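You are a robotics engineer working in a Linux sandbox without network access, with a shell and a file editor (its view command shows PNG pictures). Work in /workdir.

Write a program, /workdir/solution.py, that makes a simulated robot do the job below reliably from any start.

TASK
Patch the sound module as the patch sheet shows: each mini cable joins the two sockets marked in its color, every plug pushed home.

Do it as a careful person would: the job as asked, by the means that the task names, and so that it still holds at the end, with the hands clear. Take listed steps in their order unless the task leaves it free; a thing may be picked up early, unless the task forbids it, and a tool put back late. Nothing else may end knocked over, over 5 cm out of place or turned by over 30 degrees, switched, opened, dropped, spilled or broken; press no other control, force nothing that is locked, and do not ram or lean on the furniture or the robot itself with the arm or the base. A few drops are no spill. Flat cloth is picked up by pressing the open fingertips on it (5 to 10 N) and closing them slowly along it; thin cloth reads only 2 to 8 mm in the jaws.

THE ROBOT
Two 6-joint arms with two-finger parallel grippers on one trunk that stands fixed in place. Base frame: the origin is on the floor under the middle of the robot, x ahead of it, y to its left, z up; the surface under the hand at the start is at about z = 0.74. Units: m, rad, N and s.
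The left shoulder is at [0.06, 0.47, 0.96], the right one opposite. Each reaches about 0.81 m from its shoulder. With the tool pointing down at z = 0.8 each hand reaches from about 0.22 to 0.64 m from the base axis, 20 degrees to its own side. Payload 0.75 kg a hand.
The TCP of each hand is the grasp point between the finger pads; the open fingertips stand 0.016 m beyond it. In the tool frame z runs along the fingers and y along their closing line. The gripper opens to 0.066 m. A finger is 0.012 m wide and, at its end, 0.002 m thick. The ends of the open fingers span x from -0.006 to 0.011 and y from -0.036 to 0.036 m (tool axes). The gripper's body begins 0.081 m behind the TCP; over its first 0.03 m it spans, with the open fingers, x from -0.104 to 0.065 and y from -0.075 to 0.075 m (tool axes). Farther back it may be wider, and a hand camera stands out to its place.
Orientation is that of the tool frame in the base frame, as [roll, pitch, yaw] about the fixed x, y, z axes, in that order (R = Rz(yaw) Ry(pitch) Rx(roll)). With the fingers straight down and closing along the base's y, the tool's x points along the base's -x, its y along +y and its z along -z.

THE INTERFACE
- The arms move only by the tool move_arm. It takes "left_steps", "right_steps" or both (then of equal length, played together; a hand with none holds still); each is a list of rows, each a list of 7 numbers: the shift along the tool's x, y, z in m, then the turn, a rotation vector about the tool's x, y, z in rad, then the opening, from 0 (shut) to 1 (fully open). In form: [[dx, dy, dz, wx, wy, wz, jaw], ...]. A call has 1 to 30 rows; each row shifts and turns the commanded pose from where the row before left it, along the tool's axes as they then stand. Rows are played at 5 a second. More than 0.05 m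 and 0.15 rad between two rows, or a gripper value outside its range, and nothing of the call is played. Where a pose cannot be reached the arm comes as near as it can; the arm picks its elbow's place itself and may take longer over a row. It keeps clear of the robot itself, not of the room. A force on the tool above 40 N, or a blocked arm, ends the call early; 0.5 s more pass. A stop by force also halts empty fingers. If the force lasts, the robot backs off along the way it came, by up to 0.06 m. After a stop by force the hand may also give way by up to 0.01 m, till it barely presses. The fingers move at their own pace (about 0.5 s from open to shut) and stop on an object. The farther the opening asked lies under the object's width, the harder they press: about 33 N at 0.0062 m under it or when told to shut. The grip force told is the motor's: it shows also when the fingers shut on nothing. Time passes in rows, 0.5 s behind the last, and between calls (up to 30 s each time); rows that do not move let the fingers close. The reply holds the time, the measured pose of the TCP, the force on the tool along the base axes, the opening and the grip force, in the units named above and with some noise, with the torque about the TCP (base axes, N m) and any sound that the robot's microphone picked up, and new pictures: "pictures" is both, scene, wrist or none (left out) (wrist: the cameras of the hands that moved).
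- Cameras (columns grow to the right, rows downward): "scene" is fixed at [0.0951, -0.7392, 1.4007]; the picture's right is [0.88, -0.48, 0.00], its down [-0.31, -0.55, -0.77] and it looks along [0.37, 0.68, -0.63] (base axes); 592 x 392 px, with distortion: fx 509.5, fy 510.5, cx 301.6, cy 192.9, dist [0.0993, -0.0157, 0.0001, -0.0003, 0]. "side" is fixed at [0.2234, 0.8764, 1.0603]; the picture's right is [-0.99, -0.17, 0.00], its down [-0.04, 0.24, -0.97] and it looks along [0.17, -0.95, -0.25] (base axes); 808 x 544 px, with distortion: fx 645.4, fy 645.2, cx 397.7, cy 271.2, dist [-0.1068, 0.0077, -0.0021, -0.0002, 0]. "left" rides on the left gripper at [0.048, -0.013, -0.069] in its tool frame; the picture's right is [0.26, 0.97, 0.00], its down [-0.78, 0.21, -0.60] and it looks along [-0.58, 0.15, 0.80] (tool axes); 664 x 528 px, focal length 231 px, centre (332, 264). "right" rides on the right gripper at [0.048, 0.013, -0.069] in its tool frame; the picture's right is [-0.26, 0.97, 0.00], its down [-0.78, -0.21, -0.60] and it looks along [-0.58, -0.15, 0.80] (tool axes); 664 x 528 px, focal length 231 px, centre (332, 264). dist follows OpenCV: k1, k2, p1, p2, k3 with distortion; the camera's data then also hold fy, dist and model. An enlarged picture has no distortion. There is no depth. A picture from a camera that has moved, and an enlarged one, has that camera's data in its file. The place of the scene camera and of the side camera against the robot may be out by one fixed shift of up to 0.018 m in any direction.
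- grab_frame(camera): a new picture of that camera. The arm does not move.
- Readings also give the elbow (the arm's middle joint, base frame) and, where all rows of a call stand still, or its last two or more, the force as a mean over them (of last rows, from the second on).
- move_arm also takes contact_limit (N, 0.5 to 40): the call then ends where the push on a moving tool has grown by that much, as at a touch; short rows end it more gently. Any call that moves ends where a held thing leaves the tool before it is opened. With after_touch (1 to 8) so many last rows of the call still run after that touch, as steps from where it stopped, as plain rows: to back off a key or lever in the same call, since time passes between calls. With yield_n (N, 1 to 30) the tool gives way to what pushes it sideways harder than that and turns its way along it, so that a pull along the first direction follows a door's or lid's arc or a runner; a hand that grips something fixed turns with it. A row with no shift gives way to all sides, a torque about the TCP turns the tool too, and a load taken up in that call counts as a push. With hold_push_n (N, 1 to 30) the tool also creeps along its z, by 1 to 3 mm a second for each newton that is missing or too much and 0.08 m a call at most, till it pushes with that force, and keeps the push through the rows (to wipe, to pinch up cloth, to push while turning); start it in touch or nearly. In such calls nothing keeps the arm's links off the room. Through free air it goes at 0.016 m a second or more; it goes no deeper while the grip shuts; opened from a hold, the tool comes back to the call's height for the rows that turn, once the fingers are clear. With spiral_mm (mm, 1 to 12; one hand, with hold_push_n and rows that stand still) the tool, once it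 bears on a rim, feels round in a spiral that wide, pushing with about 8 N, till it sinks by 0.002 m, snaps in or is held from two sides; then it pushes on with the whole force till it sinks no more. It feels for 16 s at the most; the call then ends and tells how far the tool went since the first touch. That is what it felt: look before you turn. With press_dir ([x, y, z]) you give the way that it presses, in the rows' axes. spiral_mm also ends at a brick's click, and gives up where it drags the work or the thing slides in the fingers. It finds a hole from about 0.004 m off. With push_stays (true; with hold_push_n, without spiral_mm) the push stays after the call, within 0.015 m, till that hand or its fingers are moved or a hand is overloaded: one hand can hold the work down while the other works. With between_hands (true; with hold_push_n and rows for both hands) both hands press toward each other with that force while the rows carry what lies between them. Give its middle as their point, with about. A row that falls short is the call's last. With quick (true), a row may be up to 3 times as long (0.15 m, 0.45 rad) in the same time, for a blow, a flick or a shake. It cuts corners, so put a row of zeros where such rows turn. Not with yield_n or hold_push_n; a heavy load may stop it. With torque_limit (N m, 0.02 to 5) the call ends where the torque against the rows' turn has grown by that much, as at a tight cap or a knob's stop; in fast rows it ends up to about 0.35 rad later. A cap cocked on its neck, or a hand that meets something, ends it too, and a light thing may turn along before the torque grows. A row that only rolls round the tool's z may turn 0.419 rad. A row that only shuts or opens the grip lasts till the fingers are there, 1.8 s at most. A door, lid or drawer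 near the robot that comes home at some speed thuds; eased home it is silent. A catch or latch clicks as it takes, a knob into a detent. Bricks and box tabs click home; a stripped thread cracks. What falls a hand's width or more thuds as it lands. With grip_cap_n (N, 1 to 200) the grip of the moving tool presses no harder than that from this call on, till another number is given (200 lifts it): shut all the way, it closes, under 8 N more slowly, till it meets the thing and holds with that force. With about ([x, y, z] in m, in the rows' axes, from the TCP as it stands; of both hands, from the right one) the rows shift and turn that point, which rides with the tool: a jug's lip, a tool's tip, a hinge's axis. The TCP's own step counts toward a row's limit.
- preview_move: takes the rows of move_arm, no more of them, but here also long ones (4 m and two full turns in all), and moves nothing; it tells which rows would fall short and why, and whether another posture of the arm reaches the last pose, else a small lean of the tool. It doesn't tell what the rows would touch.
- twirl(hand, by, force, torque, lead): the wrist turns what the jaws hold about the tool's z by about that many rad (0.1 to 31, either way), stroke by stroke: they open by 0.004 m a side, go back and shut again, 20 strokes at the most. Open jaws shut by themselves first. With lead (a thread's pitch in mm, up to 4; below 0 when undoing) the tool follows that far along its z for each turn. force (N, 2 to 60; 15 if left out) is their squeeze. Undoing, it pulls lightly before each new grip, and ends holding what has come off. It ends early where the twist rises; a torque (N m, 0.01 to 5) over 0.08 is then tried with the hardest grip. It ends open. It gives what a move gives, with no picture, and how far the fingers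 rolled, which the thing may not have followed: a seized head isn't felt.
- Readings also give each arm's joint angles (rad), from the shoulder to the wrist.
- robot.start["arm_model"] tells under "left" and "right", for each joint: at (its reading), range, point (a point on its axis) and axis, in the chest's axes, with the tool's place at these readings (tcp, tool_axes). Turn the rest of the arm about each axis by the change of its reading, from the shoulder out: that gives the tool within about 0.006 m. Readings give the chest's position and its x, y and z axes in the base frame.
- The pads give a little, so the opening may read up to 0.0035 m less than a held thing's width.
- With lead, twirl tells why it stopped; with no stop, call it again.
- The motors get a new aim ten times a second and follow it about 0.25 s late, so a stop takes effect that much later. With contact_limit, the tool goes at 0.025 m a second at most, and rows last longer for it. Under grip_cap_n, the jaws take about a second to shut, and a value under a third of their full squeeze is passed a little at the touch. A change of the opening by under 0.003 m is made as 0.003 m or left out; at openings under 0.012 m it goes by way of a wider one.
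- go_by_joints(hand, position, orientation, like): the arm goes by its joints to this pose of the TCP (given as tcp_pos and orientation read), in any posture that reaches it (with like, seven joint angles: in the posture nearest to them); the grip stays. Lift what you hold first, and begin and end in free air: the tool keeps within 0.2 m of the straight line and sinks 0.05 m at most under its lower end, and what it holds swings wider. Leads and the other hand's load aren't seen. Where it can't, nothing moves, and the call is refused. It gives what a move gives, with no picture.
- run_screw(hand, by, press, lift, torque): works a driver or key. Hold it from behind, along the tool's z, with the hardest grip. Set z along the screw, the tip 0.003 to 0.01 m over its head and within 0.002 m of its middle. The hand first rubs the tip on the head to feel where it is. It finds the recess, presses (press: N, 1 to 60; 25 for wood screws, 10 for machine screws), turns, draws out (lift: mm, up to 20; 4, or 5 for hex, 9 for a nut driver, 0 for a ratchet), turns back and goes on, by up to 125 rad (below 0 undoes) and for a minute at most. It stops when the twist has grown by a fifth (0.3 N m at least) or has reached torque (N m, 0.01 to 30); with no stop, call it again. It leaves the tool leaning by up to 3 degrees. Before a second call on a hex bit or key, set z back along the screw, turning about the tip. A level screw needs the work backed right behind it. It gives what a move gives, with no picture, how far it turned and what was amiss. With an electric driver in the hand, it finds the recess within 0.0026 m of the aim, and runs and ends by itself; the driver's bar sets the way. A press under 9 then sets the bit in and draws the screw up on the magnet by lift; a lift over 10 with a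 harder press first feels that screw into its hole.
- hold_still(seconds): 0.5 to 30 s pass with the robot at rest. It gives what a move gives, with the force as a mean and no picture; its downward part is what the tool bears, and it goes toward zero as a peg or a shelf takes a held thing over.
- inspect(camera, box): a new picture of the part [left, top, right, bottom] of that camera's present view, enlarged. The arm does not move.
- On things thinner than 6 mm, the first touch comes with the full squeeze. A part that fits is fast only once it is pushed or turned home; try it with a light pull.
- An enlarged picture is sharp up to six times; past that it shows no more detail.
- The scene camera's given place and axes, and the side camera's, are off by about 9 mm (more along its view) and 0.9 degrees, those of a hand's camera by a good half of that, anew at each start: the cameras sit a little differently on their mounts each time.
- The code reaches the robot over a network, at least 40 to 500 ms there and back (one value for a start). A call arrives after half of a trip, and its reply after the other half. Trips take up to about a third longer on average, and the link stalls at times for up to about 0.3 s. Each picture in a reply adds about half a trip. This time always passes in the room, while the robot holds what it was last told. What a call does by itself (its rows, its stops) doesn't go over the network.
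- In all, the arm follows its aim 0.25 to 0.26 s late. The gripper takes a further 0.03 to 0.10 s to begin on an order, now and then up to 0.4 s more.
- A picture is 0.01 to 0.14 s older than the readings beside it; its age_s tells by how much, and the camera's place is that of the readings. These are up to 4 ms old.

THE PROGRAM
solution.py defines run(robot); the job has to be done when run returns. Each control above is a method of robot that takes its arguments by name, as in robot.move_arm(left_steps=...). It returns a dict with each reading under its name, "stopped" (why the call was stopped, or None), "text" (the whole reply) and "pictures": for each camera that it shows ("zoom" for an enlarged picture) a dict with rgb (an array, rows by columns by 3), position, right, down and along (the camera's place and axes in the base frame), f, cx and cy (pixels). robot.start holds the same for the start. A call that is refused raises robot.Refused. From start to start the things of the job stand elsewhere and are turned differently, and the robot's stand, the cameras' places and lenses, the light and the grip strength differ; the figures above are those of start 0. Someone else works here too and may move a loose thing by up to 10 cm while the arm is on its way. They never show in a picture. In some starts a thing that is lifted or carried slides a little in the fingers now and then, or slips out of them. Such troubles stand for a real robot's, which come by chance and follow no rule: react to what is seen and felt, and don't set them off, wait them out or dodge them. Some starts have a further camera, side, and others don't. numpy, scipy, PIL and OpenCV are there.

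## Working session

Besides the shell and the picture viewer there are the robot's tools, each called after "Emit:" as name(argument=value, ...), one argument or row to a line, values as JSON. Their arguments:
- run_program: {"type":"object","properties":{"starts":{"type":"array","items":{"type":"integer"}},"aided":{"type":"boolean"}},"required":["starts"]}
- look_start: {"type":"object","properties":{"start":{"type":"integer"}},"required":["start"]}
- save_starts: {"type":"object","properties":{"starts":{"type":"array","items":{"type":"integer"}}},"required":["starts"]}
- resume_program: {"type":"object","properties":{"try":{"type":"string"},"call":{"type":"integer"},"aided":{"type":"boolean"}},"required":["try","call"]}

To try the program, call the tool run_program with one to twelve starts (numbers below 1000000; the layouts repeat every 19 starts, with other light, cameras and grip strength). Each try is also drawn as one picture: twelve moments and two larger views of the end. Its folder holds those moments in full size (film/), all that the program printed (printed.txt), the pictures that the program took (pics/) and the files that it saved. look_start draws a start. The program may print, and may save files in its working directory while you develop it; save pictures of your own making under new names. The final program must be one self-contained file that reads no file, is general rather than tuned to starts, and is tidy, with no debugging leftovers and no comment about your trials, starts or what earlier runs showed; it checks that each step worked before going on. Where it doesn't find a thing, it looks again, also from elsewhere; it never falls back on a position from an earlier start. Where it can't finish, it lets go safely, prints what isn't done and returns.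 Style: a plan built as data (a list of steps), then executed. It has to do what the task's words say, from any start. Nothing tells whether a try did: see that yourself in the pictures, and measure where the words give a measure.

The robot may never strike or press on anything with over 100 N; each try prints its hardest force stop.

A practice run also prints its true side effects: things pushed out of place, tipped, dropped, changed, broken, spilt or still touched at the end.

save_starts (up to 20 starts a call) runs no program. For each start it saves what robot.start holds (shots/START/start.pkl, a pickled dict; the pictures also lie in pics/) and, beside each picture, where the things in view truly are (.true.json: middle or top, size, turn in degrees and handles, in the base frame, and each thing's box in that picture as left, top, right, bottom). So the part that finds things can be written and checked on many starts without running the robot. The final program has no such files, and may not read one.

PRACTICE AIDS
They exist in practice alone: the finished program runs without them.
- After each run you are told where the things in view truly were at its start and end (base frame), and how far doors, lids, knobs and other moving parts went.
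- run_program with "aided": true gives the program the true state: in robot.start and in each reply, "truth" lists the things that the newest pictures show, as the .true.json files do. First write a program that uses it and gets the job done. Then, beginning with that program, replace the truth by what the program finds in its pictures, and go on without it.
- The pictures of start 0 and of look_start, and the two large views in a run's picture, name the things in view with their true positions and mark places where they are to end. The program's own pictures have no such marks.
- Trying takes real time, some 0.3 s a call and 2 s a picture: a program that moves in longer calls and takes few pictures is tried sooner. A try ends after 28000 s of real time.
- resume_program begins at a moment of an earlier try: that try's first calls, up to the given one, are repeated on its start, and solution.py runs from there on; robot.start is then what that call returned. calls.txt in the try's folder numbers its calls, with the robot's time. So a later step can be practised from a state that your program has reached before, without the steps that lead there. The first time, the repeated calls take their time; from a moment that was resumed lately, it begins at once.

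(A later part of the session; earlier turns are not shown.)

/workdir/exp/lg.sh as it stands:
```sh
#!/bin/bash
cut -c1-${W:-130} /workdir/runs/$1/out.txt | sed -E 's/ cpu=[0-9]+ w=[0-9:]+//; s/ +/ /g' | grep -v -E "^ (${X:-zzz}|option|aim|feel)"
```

Emit:
run_program(
  starts=[36,37,38,39,40,41,42,43,44,45,46,47],
)

```text
start 36: the program ran to its end; ended at 951 s after 697 calls; force stops 0; side effects: orange mini b is still touched; picture: runs/031_start36/film.png
truly, at the start (base frame, m): yellow mini cable middle [0.475, 0.471, 0.742]; yellow mini plug middle [0.378, 0.489, 0.745], turned -89.0 degrees; yellow mini plug middle [0.378, 0.451, 0.745], turned -89.0 degrees; green mini cable middle [0.386, 0.322, 0.742]; green mini plug middle [0.289, 0.341, 0.745], turned -89.0 degrees; green mini plug middle [0.29, 0.303, 0.745], turned -89.0 degrees; red mini cable middle [0.441, -0.199, 0.742]; red mini plug middle [0.344, -0.18, 0.745], turned -90.0 degrees; red mini plug middle [0.344, -0.218, 0.745], turned -90.0 degrees; purple mini cable middle [0.381, 0.384, 0.742]; purple mini plug middle [0.287, 0.416, 0.745], turned -98.0 degrees; purple mini plug middle [0.282, 0.378, 0.745], turned -98.0 degrees; blue mini cable middle [0.434, -0.076, 0.742]; blue mini plug middle [0.335, -0.1, 0.745], turned -55.0 degrees; blue mini plug middle [0.357, -0.131, 0.745], turned -55.0 degrees; orange mini cable middle [0.446, -0.283, 0.742]
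truly, at the end (base frame, m): yellow mini cable middle [0.387, 0.144, 0.813]; yellow mini plug middle [0.419, 0.082, 0.796], turned -93.0 degrees; yellow mini plug middle [0.405, 0.223, 0.796], turned -168.0 degrees; green mini cable middle [0.463, 0.157, 0.86]; green mini plug middle [0.41, 0.176, 0.796], turned -98.0 degrees; green mini plug middle [0.414, 0.129, 0.796], turned -141.0 degrees; red mini cable middle [0.394, 0.031, 0.822]; red mini plug middle [0.374, 0.078, 0.796], turned 2.0 degrees; red mini plug middle [0.468, 0.04, 0.796], turned -71.0 degrees; purple mini cable middle [0.434, 0.118, 0.861]; purple mini plug middle [0.365, 0.171, 0.797], turned -65.0 degrees; purple mini plug middle [0.424, 0.035, 0.796], turned -156.0 degrees; blue mini cable middle [0.449, 0.05, 0.867]; blue mini plug middle [0.379, 0.031, 0.796], turned 8.0 degrees; blue mini plug middle [0.473, -0.007, 0.796], turned -29.0 degrees; orange mini cable middle [0.381, 0.059, 0.835]

start 37: the program ran to its end; ended at 952 s after 639 calls; force stops 0; side effects: blue mini b is still touched; picture: runs/031_start37/film.png
truly, at the start (base frame, m): yellow mini cable middle [0.45, 0.267, 0.742]; yellow mini plug middle [0.355, 0.238, 0.745], turned -62.0 degrees; yellow mini plug middle [0.373, 0.204, 0.745], turned -62.0 degrees; green mini cable middle [0.593, 0.167, 0.744]; green mini plug middle [0.525, 0.203, 0.745], turned -99.0 degrees; green mini plug middle [0.519, 0.165, 0.745], turned -99.0 degrees; red mini cable middle [0.612, -0.326, 0.742]; red mini plug middle [0.514, -0.335, 0.745], turned -74.0 degrees; red mini plug middle [0.524, -0.371, 0.745], turned -74.0 degrees; purple mini cable middle [0.549, 0.248, 0.743]; purple mini plug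 middle [0.451, 0.26, 0.746], turned -86.0 degrees; purple mini plug middle [0.453, 0.222, 0.745], turned -85.0 degrees; blue mini cable middle [0.521, -0.229, 0.742]; blue mini plug middle [0.423, -0.252, 0.745], turned -57.0 degrees; blue mini plug middle [0.443, -0.283, 0.745], turned -57.0 degrees; orange mini cable middle [0.476, -0.478, 0.742]
truly, at the end (base frame, m): yellow mini cable middle [0.522, 0.0, 0.848]; yellow mini plug middle [0.477, 0.071, 0.796], turned -98.0 degrees; yellow mini plug middle [0.468, -0.07, 0.796], turned -117.0 degrees; green mini cable middle [0.491, -0.021, 0.866]; green mini plug middle [0.474, 0.024, 0.796], turned -170.0 degrees; green mini plug middle [0.471, -0.023, 0.796], turned -154.0 degrees; red mini cable middle [0.486, -0.057, 0.871]; red mini plug middle [0.423, -0.067, 0.796], turned 0.0 degrees; red mini plug middle [0.51, -0.12, 0.796], turned -14.0 degrees; purple mini cable middle [0.475, -0.035, 0.869]; purple mini plug middle [0.429, 0.027, 0.796], turned -77.0 degrees; purple mini plug middle [0.465, -0.117, 0.796], turned 45.0 degrees; blue mini cable middle [0.493, -0.114, 0.885]; blue mini plug middle [0.42, -0.114, 0.796], turned -31.0 degrees; blue mini plug middle [0.508, -0.166, 0.818], turned -84.0 degrees; orange mini cable middle [0.476, -0.478, 0.742]

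start 38: the program ran to its end; ended at 952 s after 618 calls; force stops 0; side effects: orange mini a is still touched; picture: runs/031_start38/film.png
truly, at the start (base frame, m): yellow mini cable middle [0.493, 0.395, 0.742]; yellow mini plug middle [0.394, 0.391, 0.745], turned -76.0 degrees; yellow mini plug middle [0.403, 0.354, 0.745], turned -76.0 degrees; green mini cable middle [0.554, 0.212, 0.742]; green mini plug middle [0.501, 0.23, 0.745], turned -100.0 degrees; green mini plug middle [0.494, 0.192, 0.745], turned -100.0 degrees; red mini cable middle [0.402, -0.258, 0.747]; red mini plug middle [0.305, -0.271, 0.745], turned -70.0 degrees; red mini plug middle [0.318, -0.306, 0.745], turned -70.0 degrees; purple mini cable middle [0.44, 0.289, 0.742]; purple mini plug middle [0.345, 0.263, 0.745], turned -64.0 degrees; purple mini plug middle [0.361, 0.229, 0.745], turned -64.0 degrees; blue mini cable middle [0.491, -0.252, 0.742]; blue mini plug middle [0.406, -0.2, 0.745], turned -110.0 degrees; blue mini plug middle [0.393, -0.236, 0.745], turned -110.0 degrees; orange mini cable middle [0.488, -0.416, 0.742]
truly, at the end (base frame, m): yellow mini cable middle [0.437, 0.027, 0.858]; yellow mini plug middle [0.455, 0.117, 0.796], turned -152.0 degrees; yellow mini plug middle [0.464, -0.024, 0.796], turned -158.0 degrees; green mini cable middle [0.451, 0.003, 0.854]; green mini plug middle [0.458, 0.07, 0.796], turned -112.0 degrees; green mini plug middle [0.461, 0.023, 0.796], turned -149.0 degrees; red mini cable middle [0.439, -0.077, 0.831]; red mini plug middle [0.419, -0.027, 0.796], turned -34.0 degrees; red mini plug middle [0.512, -0.068, 0.796], turned -27.0 degrees; purple mini cable middle [0.417, -0.033, 0.825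]; purple mini plug middle [0.413, 0.067, 0.796], turned -119.0 degrees; purple mini plug middle [0.467, -0.071, 0.796], turned -87.0 degrees; blue mini cable middle [0.49, -0.058, 0.871]; blue mini plug middle [0.422, -0.074, 0.796], turned -22.0 degrees; blue mini plug middle [0.515, -0.115, 0.796], turned -27.0 degrees; orange mini cable middle [0.519, -0.041, 0.899]

start 39: the program ran to its end; ended at 953 s after 694 calls; force stops 0; side effects: none; picture: runs/031_start39/film.png
truly, at the start (base frame, m): yellow mini cable middle [0.414, 0.289, 0.742]; yellow mini plug middle [0.315, 0.285, 0.745], turned -77.0 degrees; yellow mini plug middle [0.324, 0.248, 0.745], turned -77.0 degrees; green mini cable middle [0.445, 0.129, 0.744]; green mini plug middle [0.347, 0.141, 0.746], turned -87.0 degrees; green mini plug middle [0.35, 0.103, 0.745], turned -86.0 degrees; red mini cable middle [0.502, -0.425, 0.742]; red mini plug middle [0.422, -0.367, 0.745], turned -115.0 degrees; red mini plug middle [0.406, -0.401, 0.745], turned -115.0 degrees; purple mini cable middle [0.368, 0.151, 0.742]; purple mini plug middle [0.272, 0.175, 0.745], turned -92.0 degrees; purple mini plug middle [0.27, 0.137, 0.745], turned -92.0 degrees; blue mini cable middle [0.414, -0.298, 0.742]; blue mini plug middle [0.317, -0.317, 0.745], turned -68.0 degrees; blue mini plug middle [0.331, -0.352, 0.745], turned -68.0 degrees; orange mini cable middle [0.38, -0.383, 0.746]
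truly, at the end (base frame, m): yellow mini cable middle [0.389, -0.076, 0.851]; yellow mini plug middle [0.371, 0.02, 0.796], turned -110.0 degrees; yellow mini plug middle [0.39, -0.12, 0.796], turned 174.0 degrees; green mini cable middle [0.404, -0.036, 0.826]; green mini plug middle [0.384, -0.074, 0.796], turned -83.0 degrees; green mini plug middle [0.377, -0.027, 0.796], turned 35.0 degrees; red mini cable middle [0.37, -0.176, 0.82]; red mini plug middle [0.441, -0.16, 0.796], turned 23.0 degrees; red mini plug middle [0.346, -0.126, 0.796], turned -112.0 degrees; purple mini cable middle [0.346, -0.104, 0.82]; purple mini plug middle [0.333, -0.033, 0.796], turned 140.0 degrees; purple mini plug middle [0.397, -0.167, 0.796], turned 175.0 degrees; blue mini cable middle [0.423, -0.146, 0.822]; blue mini plug middle [0.352, -0.173, 0.796], turned -7.0 degrees; blue mini plug middle [0.448, -0.207, 0.796], turned -22.0 degrees; orange mini cable middle [0.387, 0.132, 0.758]

start 40: the program ran to its end; ended at 672 s after 520 calls; force stops 0; side effects: none; picture: runs/031_start40/film.png
truly, at the start (base frame, m): yellow mini cable middle [0.45, 0.451, 0.742]; yellow mini plug middle [0.351, 0.452, 0.745], turned -79.0 degrees; yellow mini plug middle [0.358, 0.415, 0.745], turned -79.0 degrees; green mini cable middle [0.405, 0.241, 0.742]; green mini plug middle [0.311, 0.273, 0.745], turned -98.0 degrees; green mini plug middle [0.306, 0.235, 0.745], turned -98.0 degrees; red mini cable middle [0.508, -0.262, 0.743]; red mini plug middle [0.418, -0.223, 0.745], turned -103.0 degrees; red mini plug middle [0.409, -0.259, 0.746], turned -100.0 degrees; purple mini cable middle [0.387, 0.347, 0.742]; purple mini plug middle [0.287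, 0.347, 0.745], turned -79.0 degrees; purple mini plug middle [0.295, 0.31, 0.745], turned -79.0 degrees; blue mini cable middle [0.407, -0.263, 0.745]; blue mini plug middle [0.338, -0.189, 0.745], turned -129.0 degrees; blue mini plug middle [0.32, -0.221, 0.745], turned -125.0 degrees; orange mini cable middle [0.403, -0.307, 0.742]
truly, at the end (base frame, m): yellow mini cable middle [0.45, 0.084, 0.869]; yellow mini plug middle [0.414, 0.157, 0.796], turned -96.0 degrees; yellow mini plug middle [0.408, 0.017, 0.796], turned 166.0 degrees; green mini cable middle [0.458, 0.078, 0.865]; green mini plug middle [0.412, 0.111, 0.797], turned -95.0 degrees; green mini plug middle [0.41, 0.064, 0.796], turned -175.0 degrees; red mini cable middle [0.393, -0.023, 0.821]; red mini plug middle [0.45, -0.032, 0.796], turned -69.0 degrees; red mini plug middle [0.363, 0.019, 0.796], turned -77.0 degrees; purple mini cable middle [0.422, 0.045, 0.869]; purple mini plug middle [0.367, 0.113, 0.796], turned -126.0 degrees; purple mini plug middle [0.405, -0.03, 0.796], turned -166.0 degrees; blue mini cable middle [0.433, -0.022, 0.871]; blue mini plug middle [0.361, -0.028, 0.796], turned -5.0 degrees; blue mini plug middle [0.448, -0.079, 0.796], turned -77.0 degrees; orange mini cable middle [0.417, 0.005, 0.873]

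start 41: the program ran to its end; ended at 891 s after 701 calls; force stops 0; side effects: purple mini a is still touched; picture: runs/031_start41/film.png
truly, at the start (base frame, m): yellow mini cable middle [0.457, 0.362, 0.742]; yellow mini plug middle [0.364, 0.398, 0.745], turned -100.0 degrees; yellow mini plug middle [0.357, 0.361, 0.745], turned -100.0 degrees; green mini cable middle [0.586, 0.23, 0.752]; green mini plug middle [0.511, 0.282, 0.745], turned -116.0 degrees; green mini plug middle [0.494, 0.246, 0.745], turned -116.0 degrees; red mini cable middle [0.561, -0.242, 0.744]; red mini plug middle [0.464, -0.222, 0.746], turned -94.0 degrees; red mini plug middle [0.465, -0.248, 0.746], turned -98.0 degrees; purple mini cable middle [0.535, 0.306, 0.743]; purple mini plug middle [0.446, 0.357, 0.746], turned -111.0 degrees; purple mini plug middle [0.439, 0.317, 0.745], turned -110.0 degrees; blue mini cable middle [0.484, -0.194, 0.742]; blue mini plug middle [0.391, -0.171, 0.745], turned -101.0 degrees; blue mini plug middle [0.384, -0.208, 0.745], turned -101.0 degrees; orange mini cable middle [0.482, -0.253, 0.742]
truly, at the end (base frame, m): yellow mini cable middle [0.542, 0.083, 0.868]; yellow mini plug middle [0.508, 0.162, 0.796], turned -137.0 degrees; yellow mini plug middle [0.5, 0.021, 0.796], turned -150.0 degrees; green mini cable middle [0.547, 0.104, 0.83]; green mini plug middle [0.503, 0.068, 0.796], turned -147.0 degrees; green mini plug middle [0.505, 0.115, 0.796], turned -68.0 degrees; red mini cable middle [0.477, -0.03, 0.823]; red mini plug middle [0.455, 0.023, 0.796], turned -22.0 degrees; red mini plug middle [0.542, -0.029, 0.796], turned 88.0 degrees; purple mini cable middle [0.343, 0.267, 0.98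]; purple mini plug middle [0.305, 0.274, 1.08], turned 9.0 degrees; purple mini plug middle [0.308, 0.244, 0.817], turned 29.0 degrees; blue mini cable middle [0.497, 0.268, 0.754]; blue mini plug middle [0.402, 0.242, 0.748], turned 145.0 degrees; blue mini plug middle [0.605, 0.326, 0.747], turned -95.0 degrees; orange mini cable middle [0.483, -0.252, 0.743]

start 42: the program ran to its end; ended at 868 s after 650 calls; force stops 0; side effects: none; picture: runs/031_start42/film.png
truly, at the start (base frame, m): yellow mini cable middle [0.385, 0.452, 0.742]; yellow mini plug middle [0.286, 0.449, 0.745], turned -77.0 degrees; yellow mini plug middle [0.294, 0.412, 0.745], turned -77.0 degrees; green mini cable middle [0.545, 0.264, 0.743]; green mini plug middle [0.457, 0.284, 0.746], turned -86.0 degrees; green mini plug middle [0.44, 0.246, 0.745], turned -89.0 degrees; red mini cable middle [0.363, -0.202, 0.742]; red mini plug middle [0.265, -0.205, 0.745], turned -77.0 degrees; red mini plug middle [0.273, -0.242, 0.745], turned -77.0 degrees; purple mini cable middle [0.554, 0.314, 0.743]; purple mini plug middle [0.457, 0.353, 0.745], turned -101.0 degrees; purple mini plug middle [0.46, 0.311, 0.745], turned -104.0 degrees; blue mini cable middle [0.459, -0.165, 0.743]; blue mini plug middle [0.362, -0.15, 0.745], turned -89.0 degrees; blue mini plug middle [0.363, -0.188, 0.745], turned -89.0 degrees; orange mini cable middle [0.435, -0.279, 0.742]
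truly, at the end (base frame, m): yellow mini cable middle [0.38, 0.085, 0.816]; yellow mini plug middle [0.409, 0.019, 0.796], turned -106.0 degrees; yellow mini plug middle [0.412, 0.16, 0.796], turned -176.0 degrees; green mini cable middle [0.459, 0.083, 0.86]; green mini plug middle [0.411, 0.113, 0.796], turned -110.0 degrees; green mini plug middle [0.41, 0.066, 0.796], turned -136.0 degrees; red mini cable middle [0.414, -0.019, 0.815]; red mini plug middle [0.364, 0.02, 0.796], turned -5.0 degrees; red mini plug middle [0.453, -0.029, 0.796], turned 62.0 degrees; purple mini cable middle [0.381, 0.026, 0.812]; purple mini plug middle [0.408, -0.028, 0.797], turned -126.0 degrees; purple mini plug middle [0.366, 0.114, 0.796], turned -129.0 degrees; blue mini cable middle [0.421, -0.019, 0.876]; blue mini plug middle [0.363, -0.027, 0.796], turned -3.0 degrees; blue mini plug middle [0.452, -0.076, 0.796], turned -2.0 degrees; orange mini cable middle [0.41, 0.008, 0.875]

start 43: the program ran to its end; ended at 951 s after 712 calls; force stops 1, the hardest at 40 N; side effects: orange mini a is still touched; purple mini is still touched; picture: runs/031_start43/film.png
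truly, at the start (base frame, m): yellow mini cable middle [0.522, 0.473, 0.742]; yellow mini plug middle [0.425, 0.493, 0.745], turned -90.0 degrees; yellow mini plug middle [0.425, 0.455, 0.745], turned -90.0 degrees; green mini cable middle [0.564, 0.343, 0.742]; green mini plug middle [0.466, 0.331, 0.745], turned -72.0 degrees; green mini plug middle [0.478, 0.295, 0.745], turned -72.0 degrees; red mini cable middle [0.454, -0.214, 0.742]; red mini plug middle [0.364, -0.174, 0.745], turned -106.0 degrees; red mini plug middle [0.356, -0.209, 0.745], turned -102.0 degrees; purple mini cable middle [0.434, 0.246, 0.779]; purple mini plug middle [0.364, 0.289, 0.745], turned -104.0 degrees; purple mini plug middle [0.355, 0.252, 0.745], turned -104.0 degrees; blue mini cable middle [0.595, -0.149, 0.742]; blue mini plug middle [0.508, -0.1, 0.745], turned -108.0 degrees; blue mini plug middle [0.496, -0.136, 0.745], turned -108.0 degrees; orange mini cable middle [0.512, -0.297, 0.742]
truly, at the end (base frame, m): yellow mini cable middle [0.477, 0.147, 0.822]; yellow mini plug middle [0.487, 0.085, 0.796], turned -126.0 degrees; yellow mini plug middle [0.489, 0.226, 0.796], turned -170.0 degrees; green mini cable middle [0.524, 0.145, 0.877]; green mini plug middle [0.489, 0.179, 0.796], turned -97.0 degrees; green mini plug middle [0.488, 0.132, 0.796], turned -152.0 degrees; red mini cable middle [0.464, 0.022, 0.82]; red mini plug middle [0.442, 0.086, 0.796], turned -10.0 degrees; red mini plug middle [0.531, 0.038, 0.796], turned -69.0 degrees; purple mini cable middle [0.447, 0.113, 0.832]; purple mini plug middle [0.444, 0.18, 0.797], turned -77.0 degrees; purple mini plug middle [0.486, 0.038, 0.796], turned -169.0 degrees; blue mini cable middle [0.505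, 0.025, 0.886]; blue mini plug middle [0.442, 0.039, 0.796], turned -17.0 degrees; blue mini plug middle [0.531, -0.009, 0.796], turned -121.0 degrees; orange mini cable middle [0.47, 0.063, 0.896]

start 44: the program ran to its end; ended at 628 s after 494 calls; force stops 0; side effects: none; picture: runs/031_start44/film.png
truly, at the start (base frame, m): yellow mini cable middle [0.552, 0.315, 0.744]; yellow mini plug middle [0.483, 0.386, 0.745], turned -124.0 degrees; yellow mini plug middle [0.462, 0.354, 0.746], turned -124.0 degrees; green mini cable middle [0.506, 0.244, 0.742]; green mini plug middle [0.409, 0.226, 0.745], turned -69.0 degrees; green mini plug middle [0.423, 0.191, 0.745], turned -69.0 degrees; red mini cable middle [0.419, -0.289, 0.742]; red mini plug middle [0.323, -0.267, 0.745], turned -92.0 degrees; red mini plug middle [0.322, -0.305, 0.745], turned -92.0 degrees; purple mini cable middle [0.463, 0.304, 0.742]; purple mini plug middle [0.365, 0.313, 0.745], turned -84.0 degrees; purple mini plug middle [0.367, 0.275, 0.745], turned -84.0 degrees; blue mini cable middle [0.407, -0.192, 0.742]; blue mini plug middle [0.308, -0.192, 0.745], turned -78.0 degrees; blue mini plug middle [0.316, -0.23, 0.745], turned -78.0 degrees; orange mini cable middle [0.561, -0.387, 0.742]
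truly, at the end (base frame, m): yellow mini cable middle [0.497, 0.037, 0.878]; yellow mini plug middle [0.471, -0.033, 0.796], turned -84.0 degrees; yellow mini plug middle [0.477, 0.108, 0.796], turned -96.0 degrees; green mini cable middle [0.52, 0.031, 0.868]; green mini plug middle [0.475, 0.061, 0.796], turned -108.0 degrees; green mini plug middle [0.473, 0.014, 0.796], turned -156.0 degrees; red mini cable middle [0.487, -0.044, 0.884]; red mini plug middle [0.426, -0.031, 0.796], turned -44.0 degrees; red mini plug middle [0.514, -0.082, 0.796], turned -9.0 degrees; purple mini cable middle [0.445, -0.021, 0.868]; purple mini plug middle [0.43, 0.063, 0.796], turned -99.0 degrees; purple mini plug middle [0.469, -0.079, 0.796], turned -179.0 degrees; blue mini cable middle [0.485, -0.064, 0.87]; blue mini plug middle [0.424, -0.078, 0.796], turned -20.0 degrees; blue mini plug middle [0.512, -0.128, 0.796], turned -31.0 degrees; orange mini cable middle [0.482, -0.042, 0.868]

start 45: the program ran to its end; ended at 951 s after 748 calls; force stops 0; side effects: blue mini a is still touched; purple mini is still touched; picture: runs/031_start45/film.png
truly, at the start (base frame, m): yellow mini cable middle [0.631, 0.494, 0.742]; yellow mini plug middle [0.533, 0.506, 0.745], turned -86.0 degrees; yellow mini plug middle [0.535, 0.468, 0.745], turned -86.0 degrees; green mini cable middle [0.459, 0.313, 0.742]; green mini plug middle [0.361, 0.32, 0.745], turned -83.0 degrees; green mini plug middle [0.366, 0.282, 0.745], turned -83.0 degrees; red mini cable middle [0.478, -0.206, 0.742]; red mini plug middle [0.399, -0.175, 0.745], turned -124.0 degrees; red mini plug middle [0.377, -0.207, 0.745], turned -124.0 degrees; purple mini cable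 middle [0.501, 0.398, 0.742]; purple mini plug middle [0.403, 0.409, 0.745], turned -85.0 degrees; purple mini plug middle [0.406, 0.371, 0.745], turned -85.0 degrees; blue mini cable middle [0.424, -0.074, 0.742]; blue mini plug middle [0.359, -0.003, 0.745], turned -87.0 degrees; blue mini plug middle [0.361, -0.041, 0.745], turned -87.0 degrees; orange mini cable middle [0.561, -0.244, 0.742]
truly, at the end (base frame, m): yellow mini cable middle [0.55, 0.137, 0.87]; yellow mini plug middle [0.514, 0.216, 0.796], turned -141.0 degrees; yellow mini plug middle [0.508, 0.075, 0.796], turned -137.0 degrees; green mini cable middle [0.473, 0.134, 0.821]; green mini plug middle [0.512, 0.169, 0.796], turned 100.0 degrees; green mini plug middle [0.51, 0.122, 0.796], turned -108.0 degrees; red mini cable middle [0.509, 0.074, 0.839]; red mini plug middle [0.463, 0.077, 0.796], turned 76.0 degrees; red mini plug middle [0.552, 0.026, 0.796], turned 29.0 degrees; purple mini cable middle [0.458, 0.072, 0.829]; purple mini plug middle [0.467, 0.17, 0.796], turned 37.0 degrees; purple mini plug middle [0.507, 0.028, 0.796], turned -174.0 degrees; blue mini cable middle [0.544, 0.022, 0.864]; blue mini plug middle [0.462, 0.03, 0.796], turned 71.0 degrees; blue mini plug middle [0.55, -0.021, 0.796], turned -83.0 degrees; orange mini cable middle [0.561, -0.244, 0.742]

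start 46: the program ran to its end; ended at 778 s after 550 calls; force stops 0; side effects: none; picture: runs/031_start46/film.png
truly, at the start (base frame, m): yellow mini cable middle [0.422, 0.287, 0.742]; yellow mini plug middle [0.325, 0.303, 0.745], turned -88.0 degrees; yellow mini plug middle [0.326, 0.266, 0.745], turned -88.0 degrees; green mini cable middle [0.522, 0.159, 0.742]; green mini plug middle [0.426, 0.134, 0.745], turned -65.0 degrees; green mini plug middle [0.442, 0.1, 0.745], turned -65.0 degrees; red mini cable middle [0.465, -0.386, 0.744]; red mini plug middle [0.367, -0.377, 0.746], turned -86.0 degrees; red mini plug middle [0.369, -0.413, 0.745], turned -83.0 degrees; purple mini cable middle [0.42, 0.204, 0.742]; purple mini plug middle [0.322, 0.222, 0.745], turned -89.0 degrees; purple mini plug middle [0.323, 0.184, 0.745], turned -89.0 degrees; blue mini cable middle [0.403, -0.339, 0.742]; blue mini plug middle [0.312, -0.298, 0.745], turned -103.0 degrees; blue mini plug middle [0.304, -0.335, 0.745], turned -103.0 degrees; orange mini cable middle [0.371, -0.434, 0.742]
truly, at the end (base frame, m): yellow mini cable middle [0.429, -0.095, 0.839]; yellow mini plug middle [0.395, 0.009, 0.796], turned -122.0 degrees; yellow mini plug middle [0.398, -0.132, 0.796], turned 149.0 degrees; green mini cable middle [0.378, -0.115, 0.842]; green mini plug middle [0.396, -0.038, 0.796], turned -110.0 degrees; green mini plug middle [0.397, -0.085, 0.796], turned -176.0 degrees; red mini cable middle [0.385, -0.192, 0.822]; red mini plug middle [0.444, -0.178, 0.796], turned -9.0 degrees; red mini plug middle [0.353, -0.133, 0.796], turned -89.0 degrees; purple mini cable middle [0.349, -0.114, 0.812]; purple mini plug middle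 [0.351, -0.039, 0.796], turned 115.0 degrees; purple mini plug middle [0.399, -0.179, 0.796], turned 180.0 degrees; blue mini cable middle [0.433, -0.166, 0.829]; blue mini plug middle [0.354, -0.18, 0.796], turned -23.0 degrees; blue mini plug middle [0.445, -0.225, 0.796], turned -31.0 degrees; orange mini cable middle [0.353, -0.167, 0.842]

start 47: the program ran to its end; ended at 942 s after 668 calls; force stops 0; side effects: none; picture: runs/031_start47/film.png
truly, at the start (base frame, m): yellow mini cable middle [0.423, 0.444, 0.742]; yellow mini plug middle [0.333, 0.486, 0.745], turned -104.0 degrees; yellow mini plug middle [0.324, 0.449, 0.745], turned -104.0 degrees; green mini cable middle [0.472, 0.309, 0.742]; green mini plug middle [0.42, 0.341, 0.745], turned -98.0 degrees; green mini plug middle [0.415, 0.303, 0.745], turned -98.0 degrees; red mini cable middle [0.448, -0.209, 0.742]; red mini plug middle [0.354, -0.18, 0.745], turned -96.0 degrees; red mini plug middle [0.35, -0.217, 0.745], turned -96.0 degrees; purple mini cable middle [0.317, 0.361, 0.742]; purple mini plug middle [0.224, 0.395, 0.745], turned -99.0 degrees; purple mini plug middle [0.218, 0.358, 0.745], turned -99.0 degrees; blue mini cable middle [0.403, -0.1, 0.742]; blue mini plug middle [0.305, -0.08, 0.745], turned -90.0 degrees; blue mini plug middle [0.305, -0.118, 0.745], turned -91.0 degrees; orange mini cable middle [0.517, -0.293, 0.742]
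truly, at the end (base frame, m): yellow mini cable middle [0.301, 0.146, 0.82]; yellow mini plug middle [0.323, 0.081, 0.796], turned -100.0 degrees; yellow mini plug middle [0.326, 0.222, 0.796], turned -174.0 degrees; green mini cable middle [0.36, 0.128, 0.829]; green mini plug middle [0.325, 0.175, 0.796], turned -178.0 degrees; green mini plug middle [0.324, 0.128, 0.797], turned -81.0 degrees; red mini cable middle [0.355, 0.094, 0.862]; red mini plug middle [0.278, 0.082, 0.797], turned -76.0 degrees; red mini plug middle [0.367, 0.033, 0.796], turned -47.0 degrees; purple mini cable middle [0.316, 0.117, 0.841]; purple mini plug middle [0.28, 0.176, 0.796], turned -162.0 degrees; purple mini plug middle [0.322, 0.034, 0.796], turned -119.0 degrees; blue mini cable middle [0.359, 0.034, 0.809]; blue mini plug middle [0.277, 0.035, 0.796], turned -119.0 degrees; blue mini plug middle [0.366, -0.014, 0.796], turned -67.0 degrees; orange mini cable middle [0.319, 0.071, 0.843]
```

```bash
cd /workdir; for d in runs/031_start*; do echo "== $d"; grep -E "^(yellow|green|red|purple|blue|orange|survey|parking|Not done)|HEARD.*(pop|thud|crack)|STOPPED|Error" $d/out.txt | cut -c1-140; done
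```

```text
== runs/031_start36
green: the green plug did not find its socket
purple: the right hand pushes the purple plug away
orange: the orange plug is not where it was expected
    if s.t > LIMIT: raise TimeoutError('dev limit')
TimeoutError: dev limit
== runs/031_start37
green: the right hand pushes the green plug away
green: the right hand cannot go straight there
green: the right hand pushes the green plug away
blue: the blue plug has shifted in the right hand
    if s.t > LIMIT: raise TimeoutError('dev limit')
TimeoutError: dev limit
== runs/031_start38
blue: the blue plug did not find its socket
    if s.t > LIMIT: raise TimeoutError('dev limit')
TimeoutError: dev limit
== runs/031_start39
blue: the panel was lost from sight
red: the red plug did not find its socket
orange: the panel was lost from sight
orange: the panel was lost from sight
orange: the panel was lost from sight
orange: the panel was lost from sight
    if s.t > LIMIT: raise TimeoutError('dev limit')
TimeoutError: dev limit
== runs/031_start40
== runs/031_start41
   STOPPED 304 stopped in row 1 (left hand): the held thing left the tool; the commanded pose is now the measured one
   STOPPED 305 stopped in row 1 (left hand): the held thing left the tool; the commanded pose is now the measured one
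purple: a move ended early (stopped in row 1 (left hand): the held thing left the tool; the commanded pose is now the measured one)
purple: the purple plug is not where it was expected
purple: the purple plug is not where it was expected
purple: the cable's free plug was not seen
purple: the purple plug has been moved
purple: the left hand does not get over the purple plug
purple: the purple plug has been moved
purple: the purple plug has been moved
purple: the purple plug has been moved
purple: the left hand cannot go straight there
purple: the purple plug has been moved
purple: the left hand does not get over the purple plug
blue: the blue plug did not find its socket
blue: the blue plug did not find its socket
Not done: the purple cable is not patched.
Not done: the blue cable is not patched.
Not done: the orange cable is not patched.
== runs/031_start42
orange: the panel was lost from sight
orange: the panel was lost from sight
== runs/031_start43
orange: the orange plug did not go home
orange: the orange plug has left its socket
   STOPPED 651 stopped in row 4 (left hand): the force on the tool passed its limit at 40 N (the readings are from after the stop); the comm
orange: a move ended early (stopped in row 4 (left hand): the force on the tool passed its limit at 40 N (the readings are from after the st
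   STOPPED 653 stopped in row 4 (left hand): the arm was blocked; the commanded pose is now the measured one
    if s.t > LIMIT: raise TimeoutError('dev limit')
TimeoutError: dev limit
== runs/031_start44
== runs/031_start45
green: the left hand cannot go straight there
green: the green plug did not find its socket
   HEARD 474 heard: thud
blue: the right hand cannot go straight there
blue: the right hand cannot go straight there
blue: the right hand cannot go straight there
blue: the right hand cannot go straight there
blue: the right hand cannot go straight there
blue: the right hand cannot go straight there
blue: the right hand cannot go straight there
    if s.t > LIMIT: raise TimeoutError('dev limit')
TimeoutError: dev limit
== runs/031_start46
purple: the purple plug has shifted in the left hand
== runs/031_start47
orange: the panel was lost from sight
orange: the panel was lost from sight
orange: the panel was lost from sight
orange: the panel was lost from sight
```

```bash
cd /workdir/exp; python3 t70.py 3 031_start40 031_start42 031_start44 031_start46 031_start47 031_start39; cat t70.py; ls ../runs/031_start40 ../runs/031_start40/film
```

```text
from dv import *
ims=[]
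for r in sys.argv[2:]:
    f=sorted(glob.glob(f'/workdir/runs/{r}/film/*.png'))[-1]
    im=cv2.imread(f); h,w=im.shape[:2]; im=im[int(h*.2):int(h*.85),int(w*.2):int(w*.85)]; im=cv2.resize(im,None,fx=1.6,fy=1.6,interpolation=cv2.INTER_CUBIC); text(im,r); ims.append(im)
k=int(sys.argv[1]); mont(ims,k,1860//k)
../runs/031_start40:
calls.txt
film
film.png
log.pkl
out.txt
pics
printed.txt
solution.py
start.pkl

../runs/031_start40/film:
00_0s.png
01_40s.png
02_66s.png
03_104s.png
04_141s.png
05_177s.png
06_235s.png
07_294s.png
08_399s.png
09_544s.png
10_601s.png
11_672s.png
```

View /workdir/runs/031_start40/film.png

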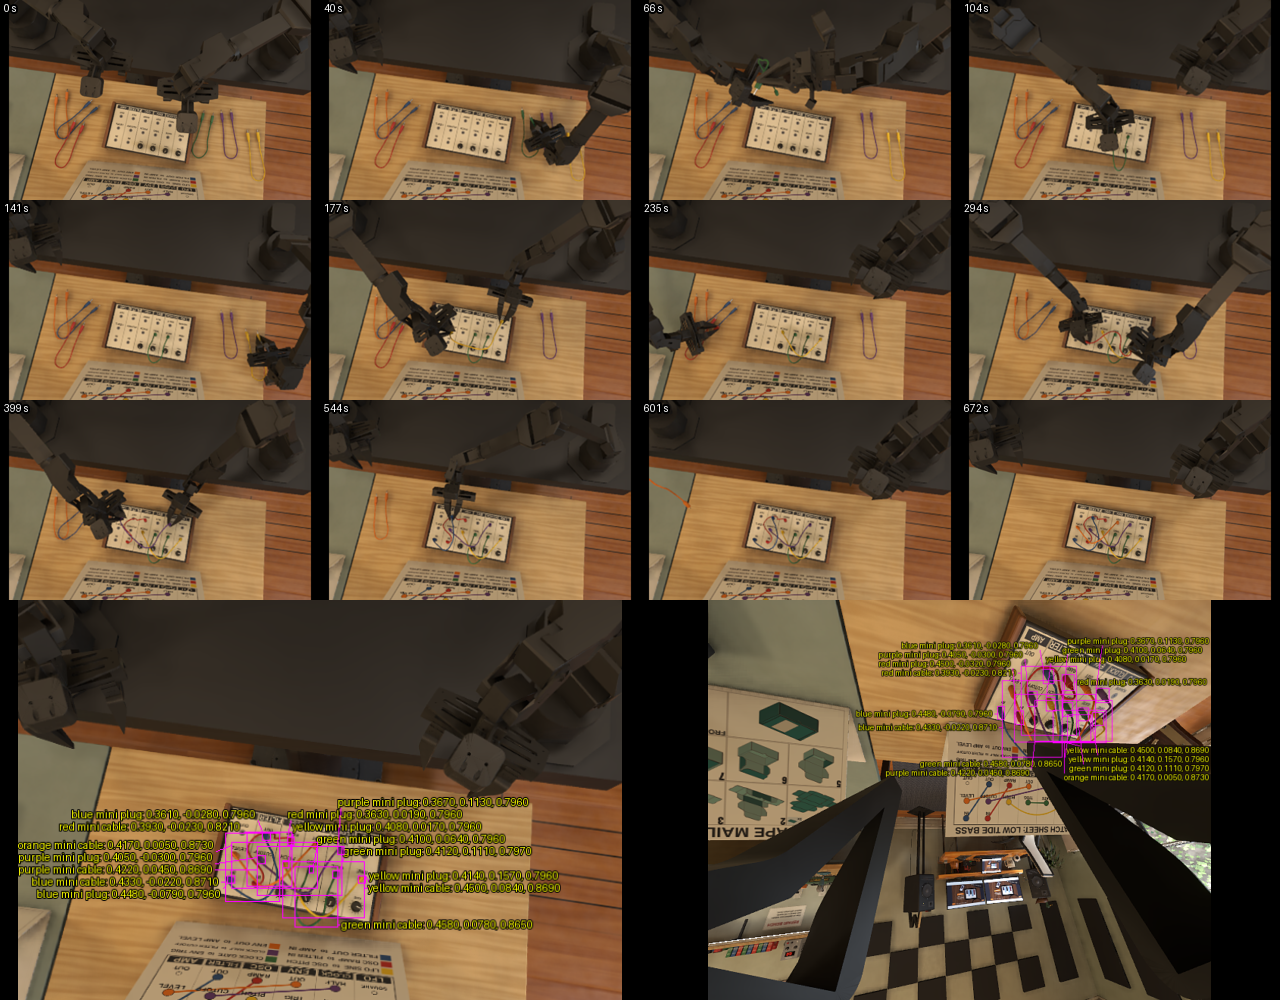

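```bash
cd /workdir; for d in runs/031_start*; do echo "== $d"; grep -E "^\[" $d/out.txt | sed -E 's/ cpu=[0-9]+ w=[0-9:]+//; s/\[[0-9]+ t=//; s/\]//' | awk '{t=$1; if(NR>1){s[p]+=t-l; n[p]++}; l=t; p=$2} END{for(k in s) printf "%s %d/%d  ", k, s[k], n[k]; print ""}'; grep -E "^\[" $d/out.txt | tail -1; done; cat runs/031_start40/printed.txt | head
```

```text
== runs/031_start36
spread 63/8  push_home 49/11  enter 279/12  swivel 67/6  hover 75/13  lift 70/6  pick 132/7  recover 13/3  take_hanging 115/8  take_standing 75/6  
[696 t=948 cpu=97 w=01:11:21] enter ('left', (0, 2), 48)
== runs/031_start37
spread 112/9  push_home 62/9  enter 266/10  swivel 64/5  hover 62/11  lift 69/5  pick 90/5  recover 25/6  take_hanging 150/11  take_standing 29/2  
[628 t=939 cpu=93 w=01:14:24] enter ('right', (2, 5), 48)
== runs/031_start38
spread 36/6  push_home 58/11  enter 288/12  swivel 75/6  hover 75/12  lift 77/6  pick 133/6  recover 7/1  take_hanging 107/6  take_standing 74/5  
[610 t=940 cpu=89 w=01:18:59] take_standing ('right', (1, 5), 48)
== runs/031_start39
spread 109/9  push_home 48/10  enter 256/16  swivel 73/6  hover 86/16  put_down 0/1  lift 97/7  pick 101/6  recover 28/6  take_hanging 93/8  take_standing 49/4  
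[692 t=950 cpu=98 w=01:23:08] pick orange
== runs/031_start40
spread 37/6  finish 0/1  push_home 48/12  enter 162/12  swivel 48/6  hover 54/12  lift 70/6  pick 83/6  take_hanging 85/6  take_standing 73/7  
[519 t=669 cpu=75 w=00:45:22] put_down
== runs/031_start41
spread 101/9  finish 0/1  push_home 32/6  enter 198/8  swivel 53/5  hover 36/8  put_down 0/4  lift 80/6  pick 176/14  recover 36/14  take_hanging 125/10  take_standing 22/2  
[693 t=868 cpu=100 w=01:16:22] lift left
== runs/031_start42
spread 67/8  finish 0/1  push_home 46/12  enter 209/14  swivel 74/6  hover 75/14  lift 71/6  pick 92/6  recover 9/2  take_hanging 89/7  take_standing 124/11  
[649 t=865 cpu=97 w=01:13:45] put_down
== runs/031_start43
spread 60/7  push_home 60/13  enter 195/12  swivel 66/6  hover 76/15  lift 74/6  pick 126/6  recover 16/4  take_hanging 100/7  take_standing 118/11  
[661 t=900 cpu=92 w=01:15:45] enter ('left', (0, 2), 48)
== runs/031_start44
spread 34/6  finish 0/1  push_home 43/12  enter 129/12  swivel 56/6  hover 60/12  lift 65/6  pick 77/6  take_hanging 83/6  take_standing 71/7  
[493 t=626 cpu=73 w=00:42:17] put_down
== runs/031_start45
spread 145/12  push_home 46/10  enter 202/11  swivel 63/6  hover 53/11  put_down 0/1  lift 82/7  pick 97/6  recover 39/13  take_hanging 176/18  take_standing 32/3  
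[740 t=943 cpu=103 w=01:09:53] take_standing ('left', (0, 4), 48)
== runs/031_start46
spread 72/8  finish 0/1  push_home 60/12  enter 171/13  swivel 60/6  hover 77/13  lift 70/6  pick 97/6  recover 4/1  take_hanging 99/7  take_standing 55/5  
[549 t=775 cpu=78 w=00:59:12] put_down
== runs/031_start47
spread 72/9  finish 0/1  push_home 53/12  enter 205/16  swivel 63/7  hover 96/16  put_down 0/1  lift 107/8  pick 126/7  recover 19/4  take_hanging 118/8  take_standing 70/6  
[667 t=938 cpu=91 w=01:17:03] put_down
```

```bash
cd /workdir; cat exp/lg.sh; for d in runs/031_start*; do echo -n "$d: "; awk '/\] enter/{if(n!="")printf "%s:%d ", s, n; n=0; s=$6$7$8; gsub(/[(,\047]/,"",s); s=substr(s,1,1) substr(s,length(s)-2,2)} /    try /{n++} END{print s":"n}' $d/out.txt; done
```

```text
#!/bin/bash
cut -c1-${W:-130} /workdir/runs/$1/out.txt | sed -E 's/ cpu=[0-9]+ w=[0-9:]+//; s/ +/ /g' | grep -v -E "^ (${X:-zzz}|option|aim|feel)" 
runs/031_start36: l11:1 r12:7 r12:2 l10:1 r13:2 r24:1 l03:1 l01:1 r14:1 r25:1 l04:1 r15:1 l02:0
runs/031_start37: l11:1 r12:1 l10:2 r13:1 r24:2 l03:1 r14:1 l01:1 r25:2 l04:6 r25:1
runs/031_start38: l11:2 r12:1 l10:1 r13:1 r24:1 l03:1 l01:1 r14:1 r25:1 l04:7 l04:1 r15:1
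runs/031_start39: l11:1 r12:1 l10:1 r13:1 r14:1 l01:1 r25:1 r25:1 l04:1 r24:7 r24:1 l03:1 r15:1 r15:1 r15:1 r15:1
runs/031_start40: l11:1 r12:1 l10:1 r13:1 r24:1 l03:1 l01:2 r14:1 r25:1 l04:2 r15:1 l02:1
runs/031_start41: l11:1 r12:1 l10:1 r13:1 r24:1 l03:1 l04:7 l04:7
runs/031_start42: l11:1 r12:1 l10:1 r13:1 l03:1 r24:1 l01:1 r14:2 r25:1 l04:1 r15:1 r15:1 r15:1 l02:1
runs/031_start43: r12:1 l11:1 l10:1 r13:1 r24:1 l03:1 l01:1 r14:1 r25:1 l04:3 r15:1 l02:1 l02:3
runs/031_start44: l11:1 r12:1 l10:1 r13:1 r24:1 l03:1 l01:1 r14:1 r25:1 l04:1 r15:1 l02:1
runs/031_start45: r12:7 r12:1 l11:1 l10:1 r13:1 r24:1 l03:1 r14:1 l01:1 r25:1 l04:4
runs/031_start46: l11:1 r12:1 l10:1 r13:1 l01:0 l01:1 r14:1 r25:1 l04:1 r24:1 l03:1 r15:1 l02:1
runs/031_start47: l11:1 r12:1 r25:1 l04:1 l10:2 r13:1 r24:1 l03:1 l01:1 r14:1 l02:0 l02:0 l02:0 l02:0 r15:3 l02:2
```

```bash
cd /workdir; awk '/\] enter/{c++} c==2' runs/031_start36/out.txt | head -75 | cut -c1-150
```

```text
[75 t=116 cpu=20 w=23:31:59] enter ('right', (1, 2), 48)
   grip 1.19 back 33.2 depth 9.0 [46.4 -6.7]
   pin [ 1.4 -0.4 28.1] [-1.4  0.5] 115 0.75 [-4.2 -9.   1.3] 3
   grip 1.17 back 32.6 depth 7.6 [47.2 -6.4]
   pin [ 0.5 -0.2  7.4] [-0.3  0.6] 117 0.67 [0.9 1.8 2. ] 4
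    try -0.3 [0. 0. 0.]
      aim [0.2 1.7] 7.4 [ 0.  12.2 -0.  -2.7 -9.9 -3.4] 1.13
   grip 1.19 back 32.4 depth 7.1 [47.3 -6.4]
   pin [ 1.3 -0.3  6.3] [-0.3  0.4] 120 0.69 [-1.6 -4.7  1.5] 5
      aim [-0.8  1.5] 6.3 [  0.    9.4   0.    8.3  -7.3 -14.9] 1.13
   grip 1.19 back 32.5 depth 7.1 [47.  -6.2]
   pin [1.3 2.3 6.6] [-1.   0.5] 112 0.65 [0.3 2.2 0.9] 6
      aim [-0.8 -1. ] 5.3 [ 0.   7.5  0.  10.7  7.4 -7.7] 1.13
   grip 1.2 back 32.4 depth 7.6 [60.5 -8.7]
   pin [-7.7 -3.5  3.8] [-12.9  -6.9] 113 0.62 [-0.2 -1.8  1.9] 1
      aim [7.9 4.2] 3.8 [  0.   17.8   0.  -96.6 -38.1  87.3] 1.13
   grip 1.11 back 31.8 depth 5.4 [47.7 -6.1]
   pin [ 8.   7.1 10.3] [0.4 1.8] 114 0.7 [-0.9 -2.6  1.5] 1
      aim [-7.1 -5.1] 0.1 [  0.    0.1  -0.  108.9  41.1 -96.8] 1.13
   grip 1.13 back 32.0 depth 5.9 [50.  -6.1]
   pin [ 9.   8.9 17.8] [-0.4  1.9] 102 0.69 [ 1.1  1.4 -0.7] 2
      aim [-7.3 -5.6] 6.9 [  0.    9.7  -0.  113.8  44.4 -99.7] 1.02
   grip 1.17 back 32.1 depth 6.0 [47.3 -5.9]
   pin [-1.3  3.8  7.9] [-2.8  0.6] 124 0.7 [-0.7 -0.5 -1.1] 3
      aim [ 2.  -2.3] 7.9 [  0.   11.5   0.  -22.6   9.8  33. ] 1.02
   standing 1.01 [-0.1  4.2  3.1] [-0.9  1.3] rim -4.0 held [0.5 4.5 2.7] [0.2 1.2 1.7]
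    try -0.3 [-0.9 -0.4  0.6]
      aim [-1.3 -4.6] -1.9 [ 0.  -2.7 -0.  19.9 29.3 -4.7] 1.02
   grip 1.11 back 32.5 depth 7.1 [47.2 -6. ]
   pin [ 1.7  6.  17.5] [-1.8  1.2] 115 0.71 [2.7 5.6 0.2] 4
      aim [-1.  -3.3] 13.9 [ 0.  19.7  0.  15.1 21.2 -4.1] 1.02
   grip 1.16 back 32.6 depth 7.3 [46.8 -6. ]
   pin [-1.7  2.5 14. ] [-3.1  0.6] 126 0.74 [-2.4 -6.5  0.1] 5
      aim [ 2.1 -0.3] 13.4 [  0.   21.3   0.  -24.6  -1.8  27.8] 1.02
   grip 1.18 back 32.6 depth 7.2 [46.9 -6. ]
   pin [ 1.6  3.7 17.6] [-1.2  1.5] 118 0.72 [-1.9 -3.5  0.9] 6
      aim [-0.8 -0.9] 15.8 [ 0.  22.4  0.  10.   6.8 -7.3] 1.02
   grip 1.21 back 32.9 depth 8.6 [47.  -5.8]
   pin [ 0.2  1.1 15.3] [-1.7  1.1] 122 0.73 [ 1.3  2.5 -0.7] 7
      aim [0.4 1.2] 14.7 [ 0.  22.5 -0.  -5.1 -7.9  0.8] 1.02
   grip 1.21 back 32.7 depth 7.6 [47.1 -5.7]
   pin [ 0.7  2.8 16.5] [-1.5  1.4] 119 0.72 [-1.2 -1.   0.2] 8
      aim [-0.  -0.2] 15.8 [ 0.  22.5  0.   0.5  1.1  0.1] 1.02
   standing 1.16 [-3.5 -0.6 -1. ] [-6.3 -1.2] rim 1.4 held [-1.   0.5 -1.6] [-2.5 -5.7  1.6]
   drive 5 False [ 0.  -0.1 -6.4] [-0.1 -1.6  4.4]
   standing 1.14 [-3.2  0.4 -1. ] [-7.3 -1.3] rim 0.8 held [ 0.   1.9 -1.6] [-0.1 -1.6  4.4]
    try -1.5 [-0.9 -0.4  0.6]
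      aim [-2.5 -3.4] -6.5 [  0.   -9.3  -0.   35.7  24.4 -25.2] 1.02
   grip 1.19 back 32.9 depth 8.5 [47.5 -5.7]
   pin [ 1.9  4.6 19.9] [-0.7  2.4] 118 0.72 [ 1.8  4.1 -0.3] 9
      aim [-2. -2.] 16.3 [  0.   23.2   0.   27.4  15.  -21.8] 1.02
   grip 1.14 back 32.3 depth 7.0 [48.7 -5.4]
   pin [-1.2  3.5 18.3] [-2.1  1.9] 119 0.71 [-1.8 -4.3 -0.2] 10
      aim [ 1.  -1.1] 17.7 [  0.   25.4   0.  -11.2   4.8  16.4] 1.02
   grip 1.21 back 32.7 depth 8.2 [47.9 -5.4]
   pin [-0.1  3.2 20.6] [-2.3  2.1] 124 0.74 [-2.  -6.1  0.4] 11
      aim [ 0.1 -0.5] 19.9 [ 0.  28.3 -0.  -0.9  2.5  2.7] 1.02
   standing 1.17 [-3.5 -0.1 -1. ] [-6.9 -0.5] rim 1.2 held [-1.6  0.5 -1.2] [-2.5 -5.8  4.1]
   drive 5 False [ 0.2  0.  -6.8] [0.4 0.7 2.8]
   standing 1.16 [-2.3  0.4 -0.1] [-6.1 -0.6] rim -0.1 held [ 2.   2.6 -1.5] [0.4 0.7 2.8]
    try 0.9 [-0.9 -0.4  0.6]
      aim [-2.3 -3.1] -6.1 [  0.   -8.7   0.   35.5  22.1 -25.6] 1.02
   grip 1.24 back 32.0 depth 6.9 [55.8 -5.8]
   pin [ 4.1  4.2 12.7] [-1.6  2.4] 116 0.72 [ 1.7  3.8 -0.3] 12
      aim [-2.8 -1.8] 8.4 [  0.   11.9   0.   40.7  14.8 -36.1] 1.02
   grip 1.25 back 32.6 depth 8.7 [55.2 -5.8]
   pin [-0.2  2.9  9.7] [-2.9  1.8] 122 0.72 [-3.1 -6.9  0.3] 13
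      aim [ 1.2 -1. ] 9.1 [  0.   13.5   0.  -14.1   4.1  19. ] 1.02
   grip 1.25 back 32.2 depth 7.7 [55.8 -5.6]
   pin [-1.5  0.5 10.8] [-8.  -0.8] 121 0.72 [ 1.1  0.5 -1. ] 14
      aim [2.6 1.5] 10.2 [  0.   19.2  -0.  -35.9 -13.2  31.7] 1.02
   grip 1.23 back 32.3 depth 7.9 [56.  -5.8]
   pin [ 0.4  3.3 14.5] [-8.  -0.5] 121 0.74 [-1.5 -2.2  0.8] 15
      aim [ 1.1 -0.6] 14.0 [  0.   20.7  -0.  -13.8   1.7  15.8] 1.02
   grip 1.24 back 32.1 depth 7.2 [56.2 -5.7]
```

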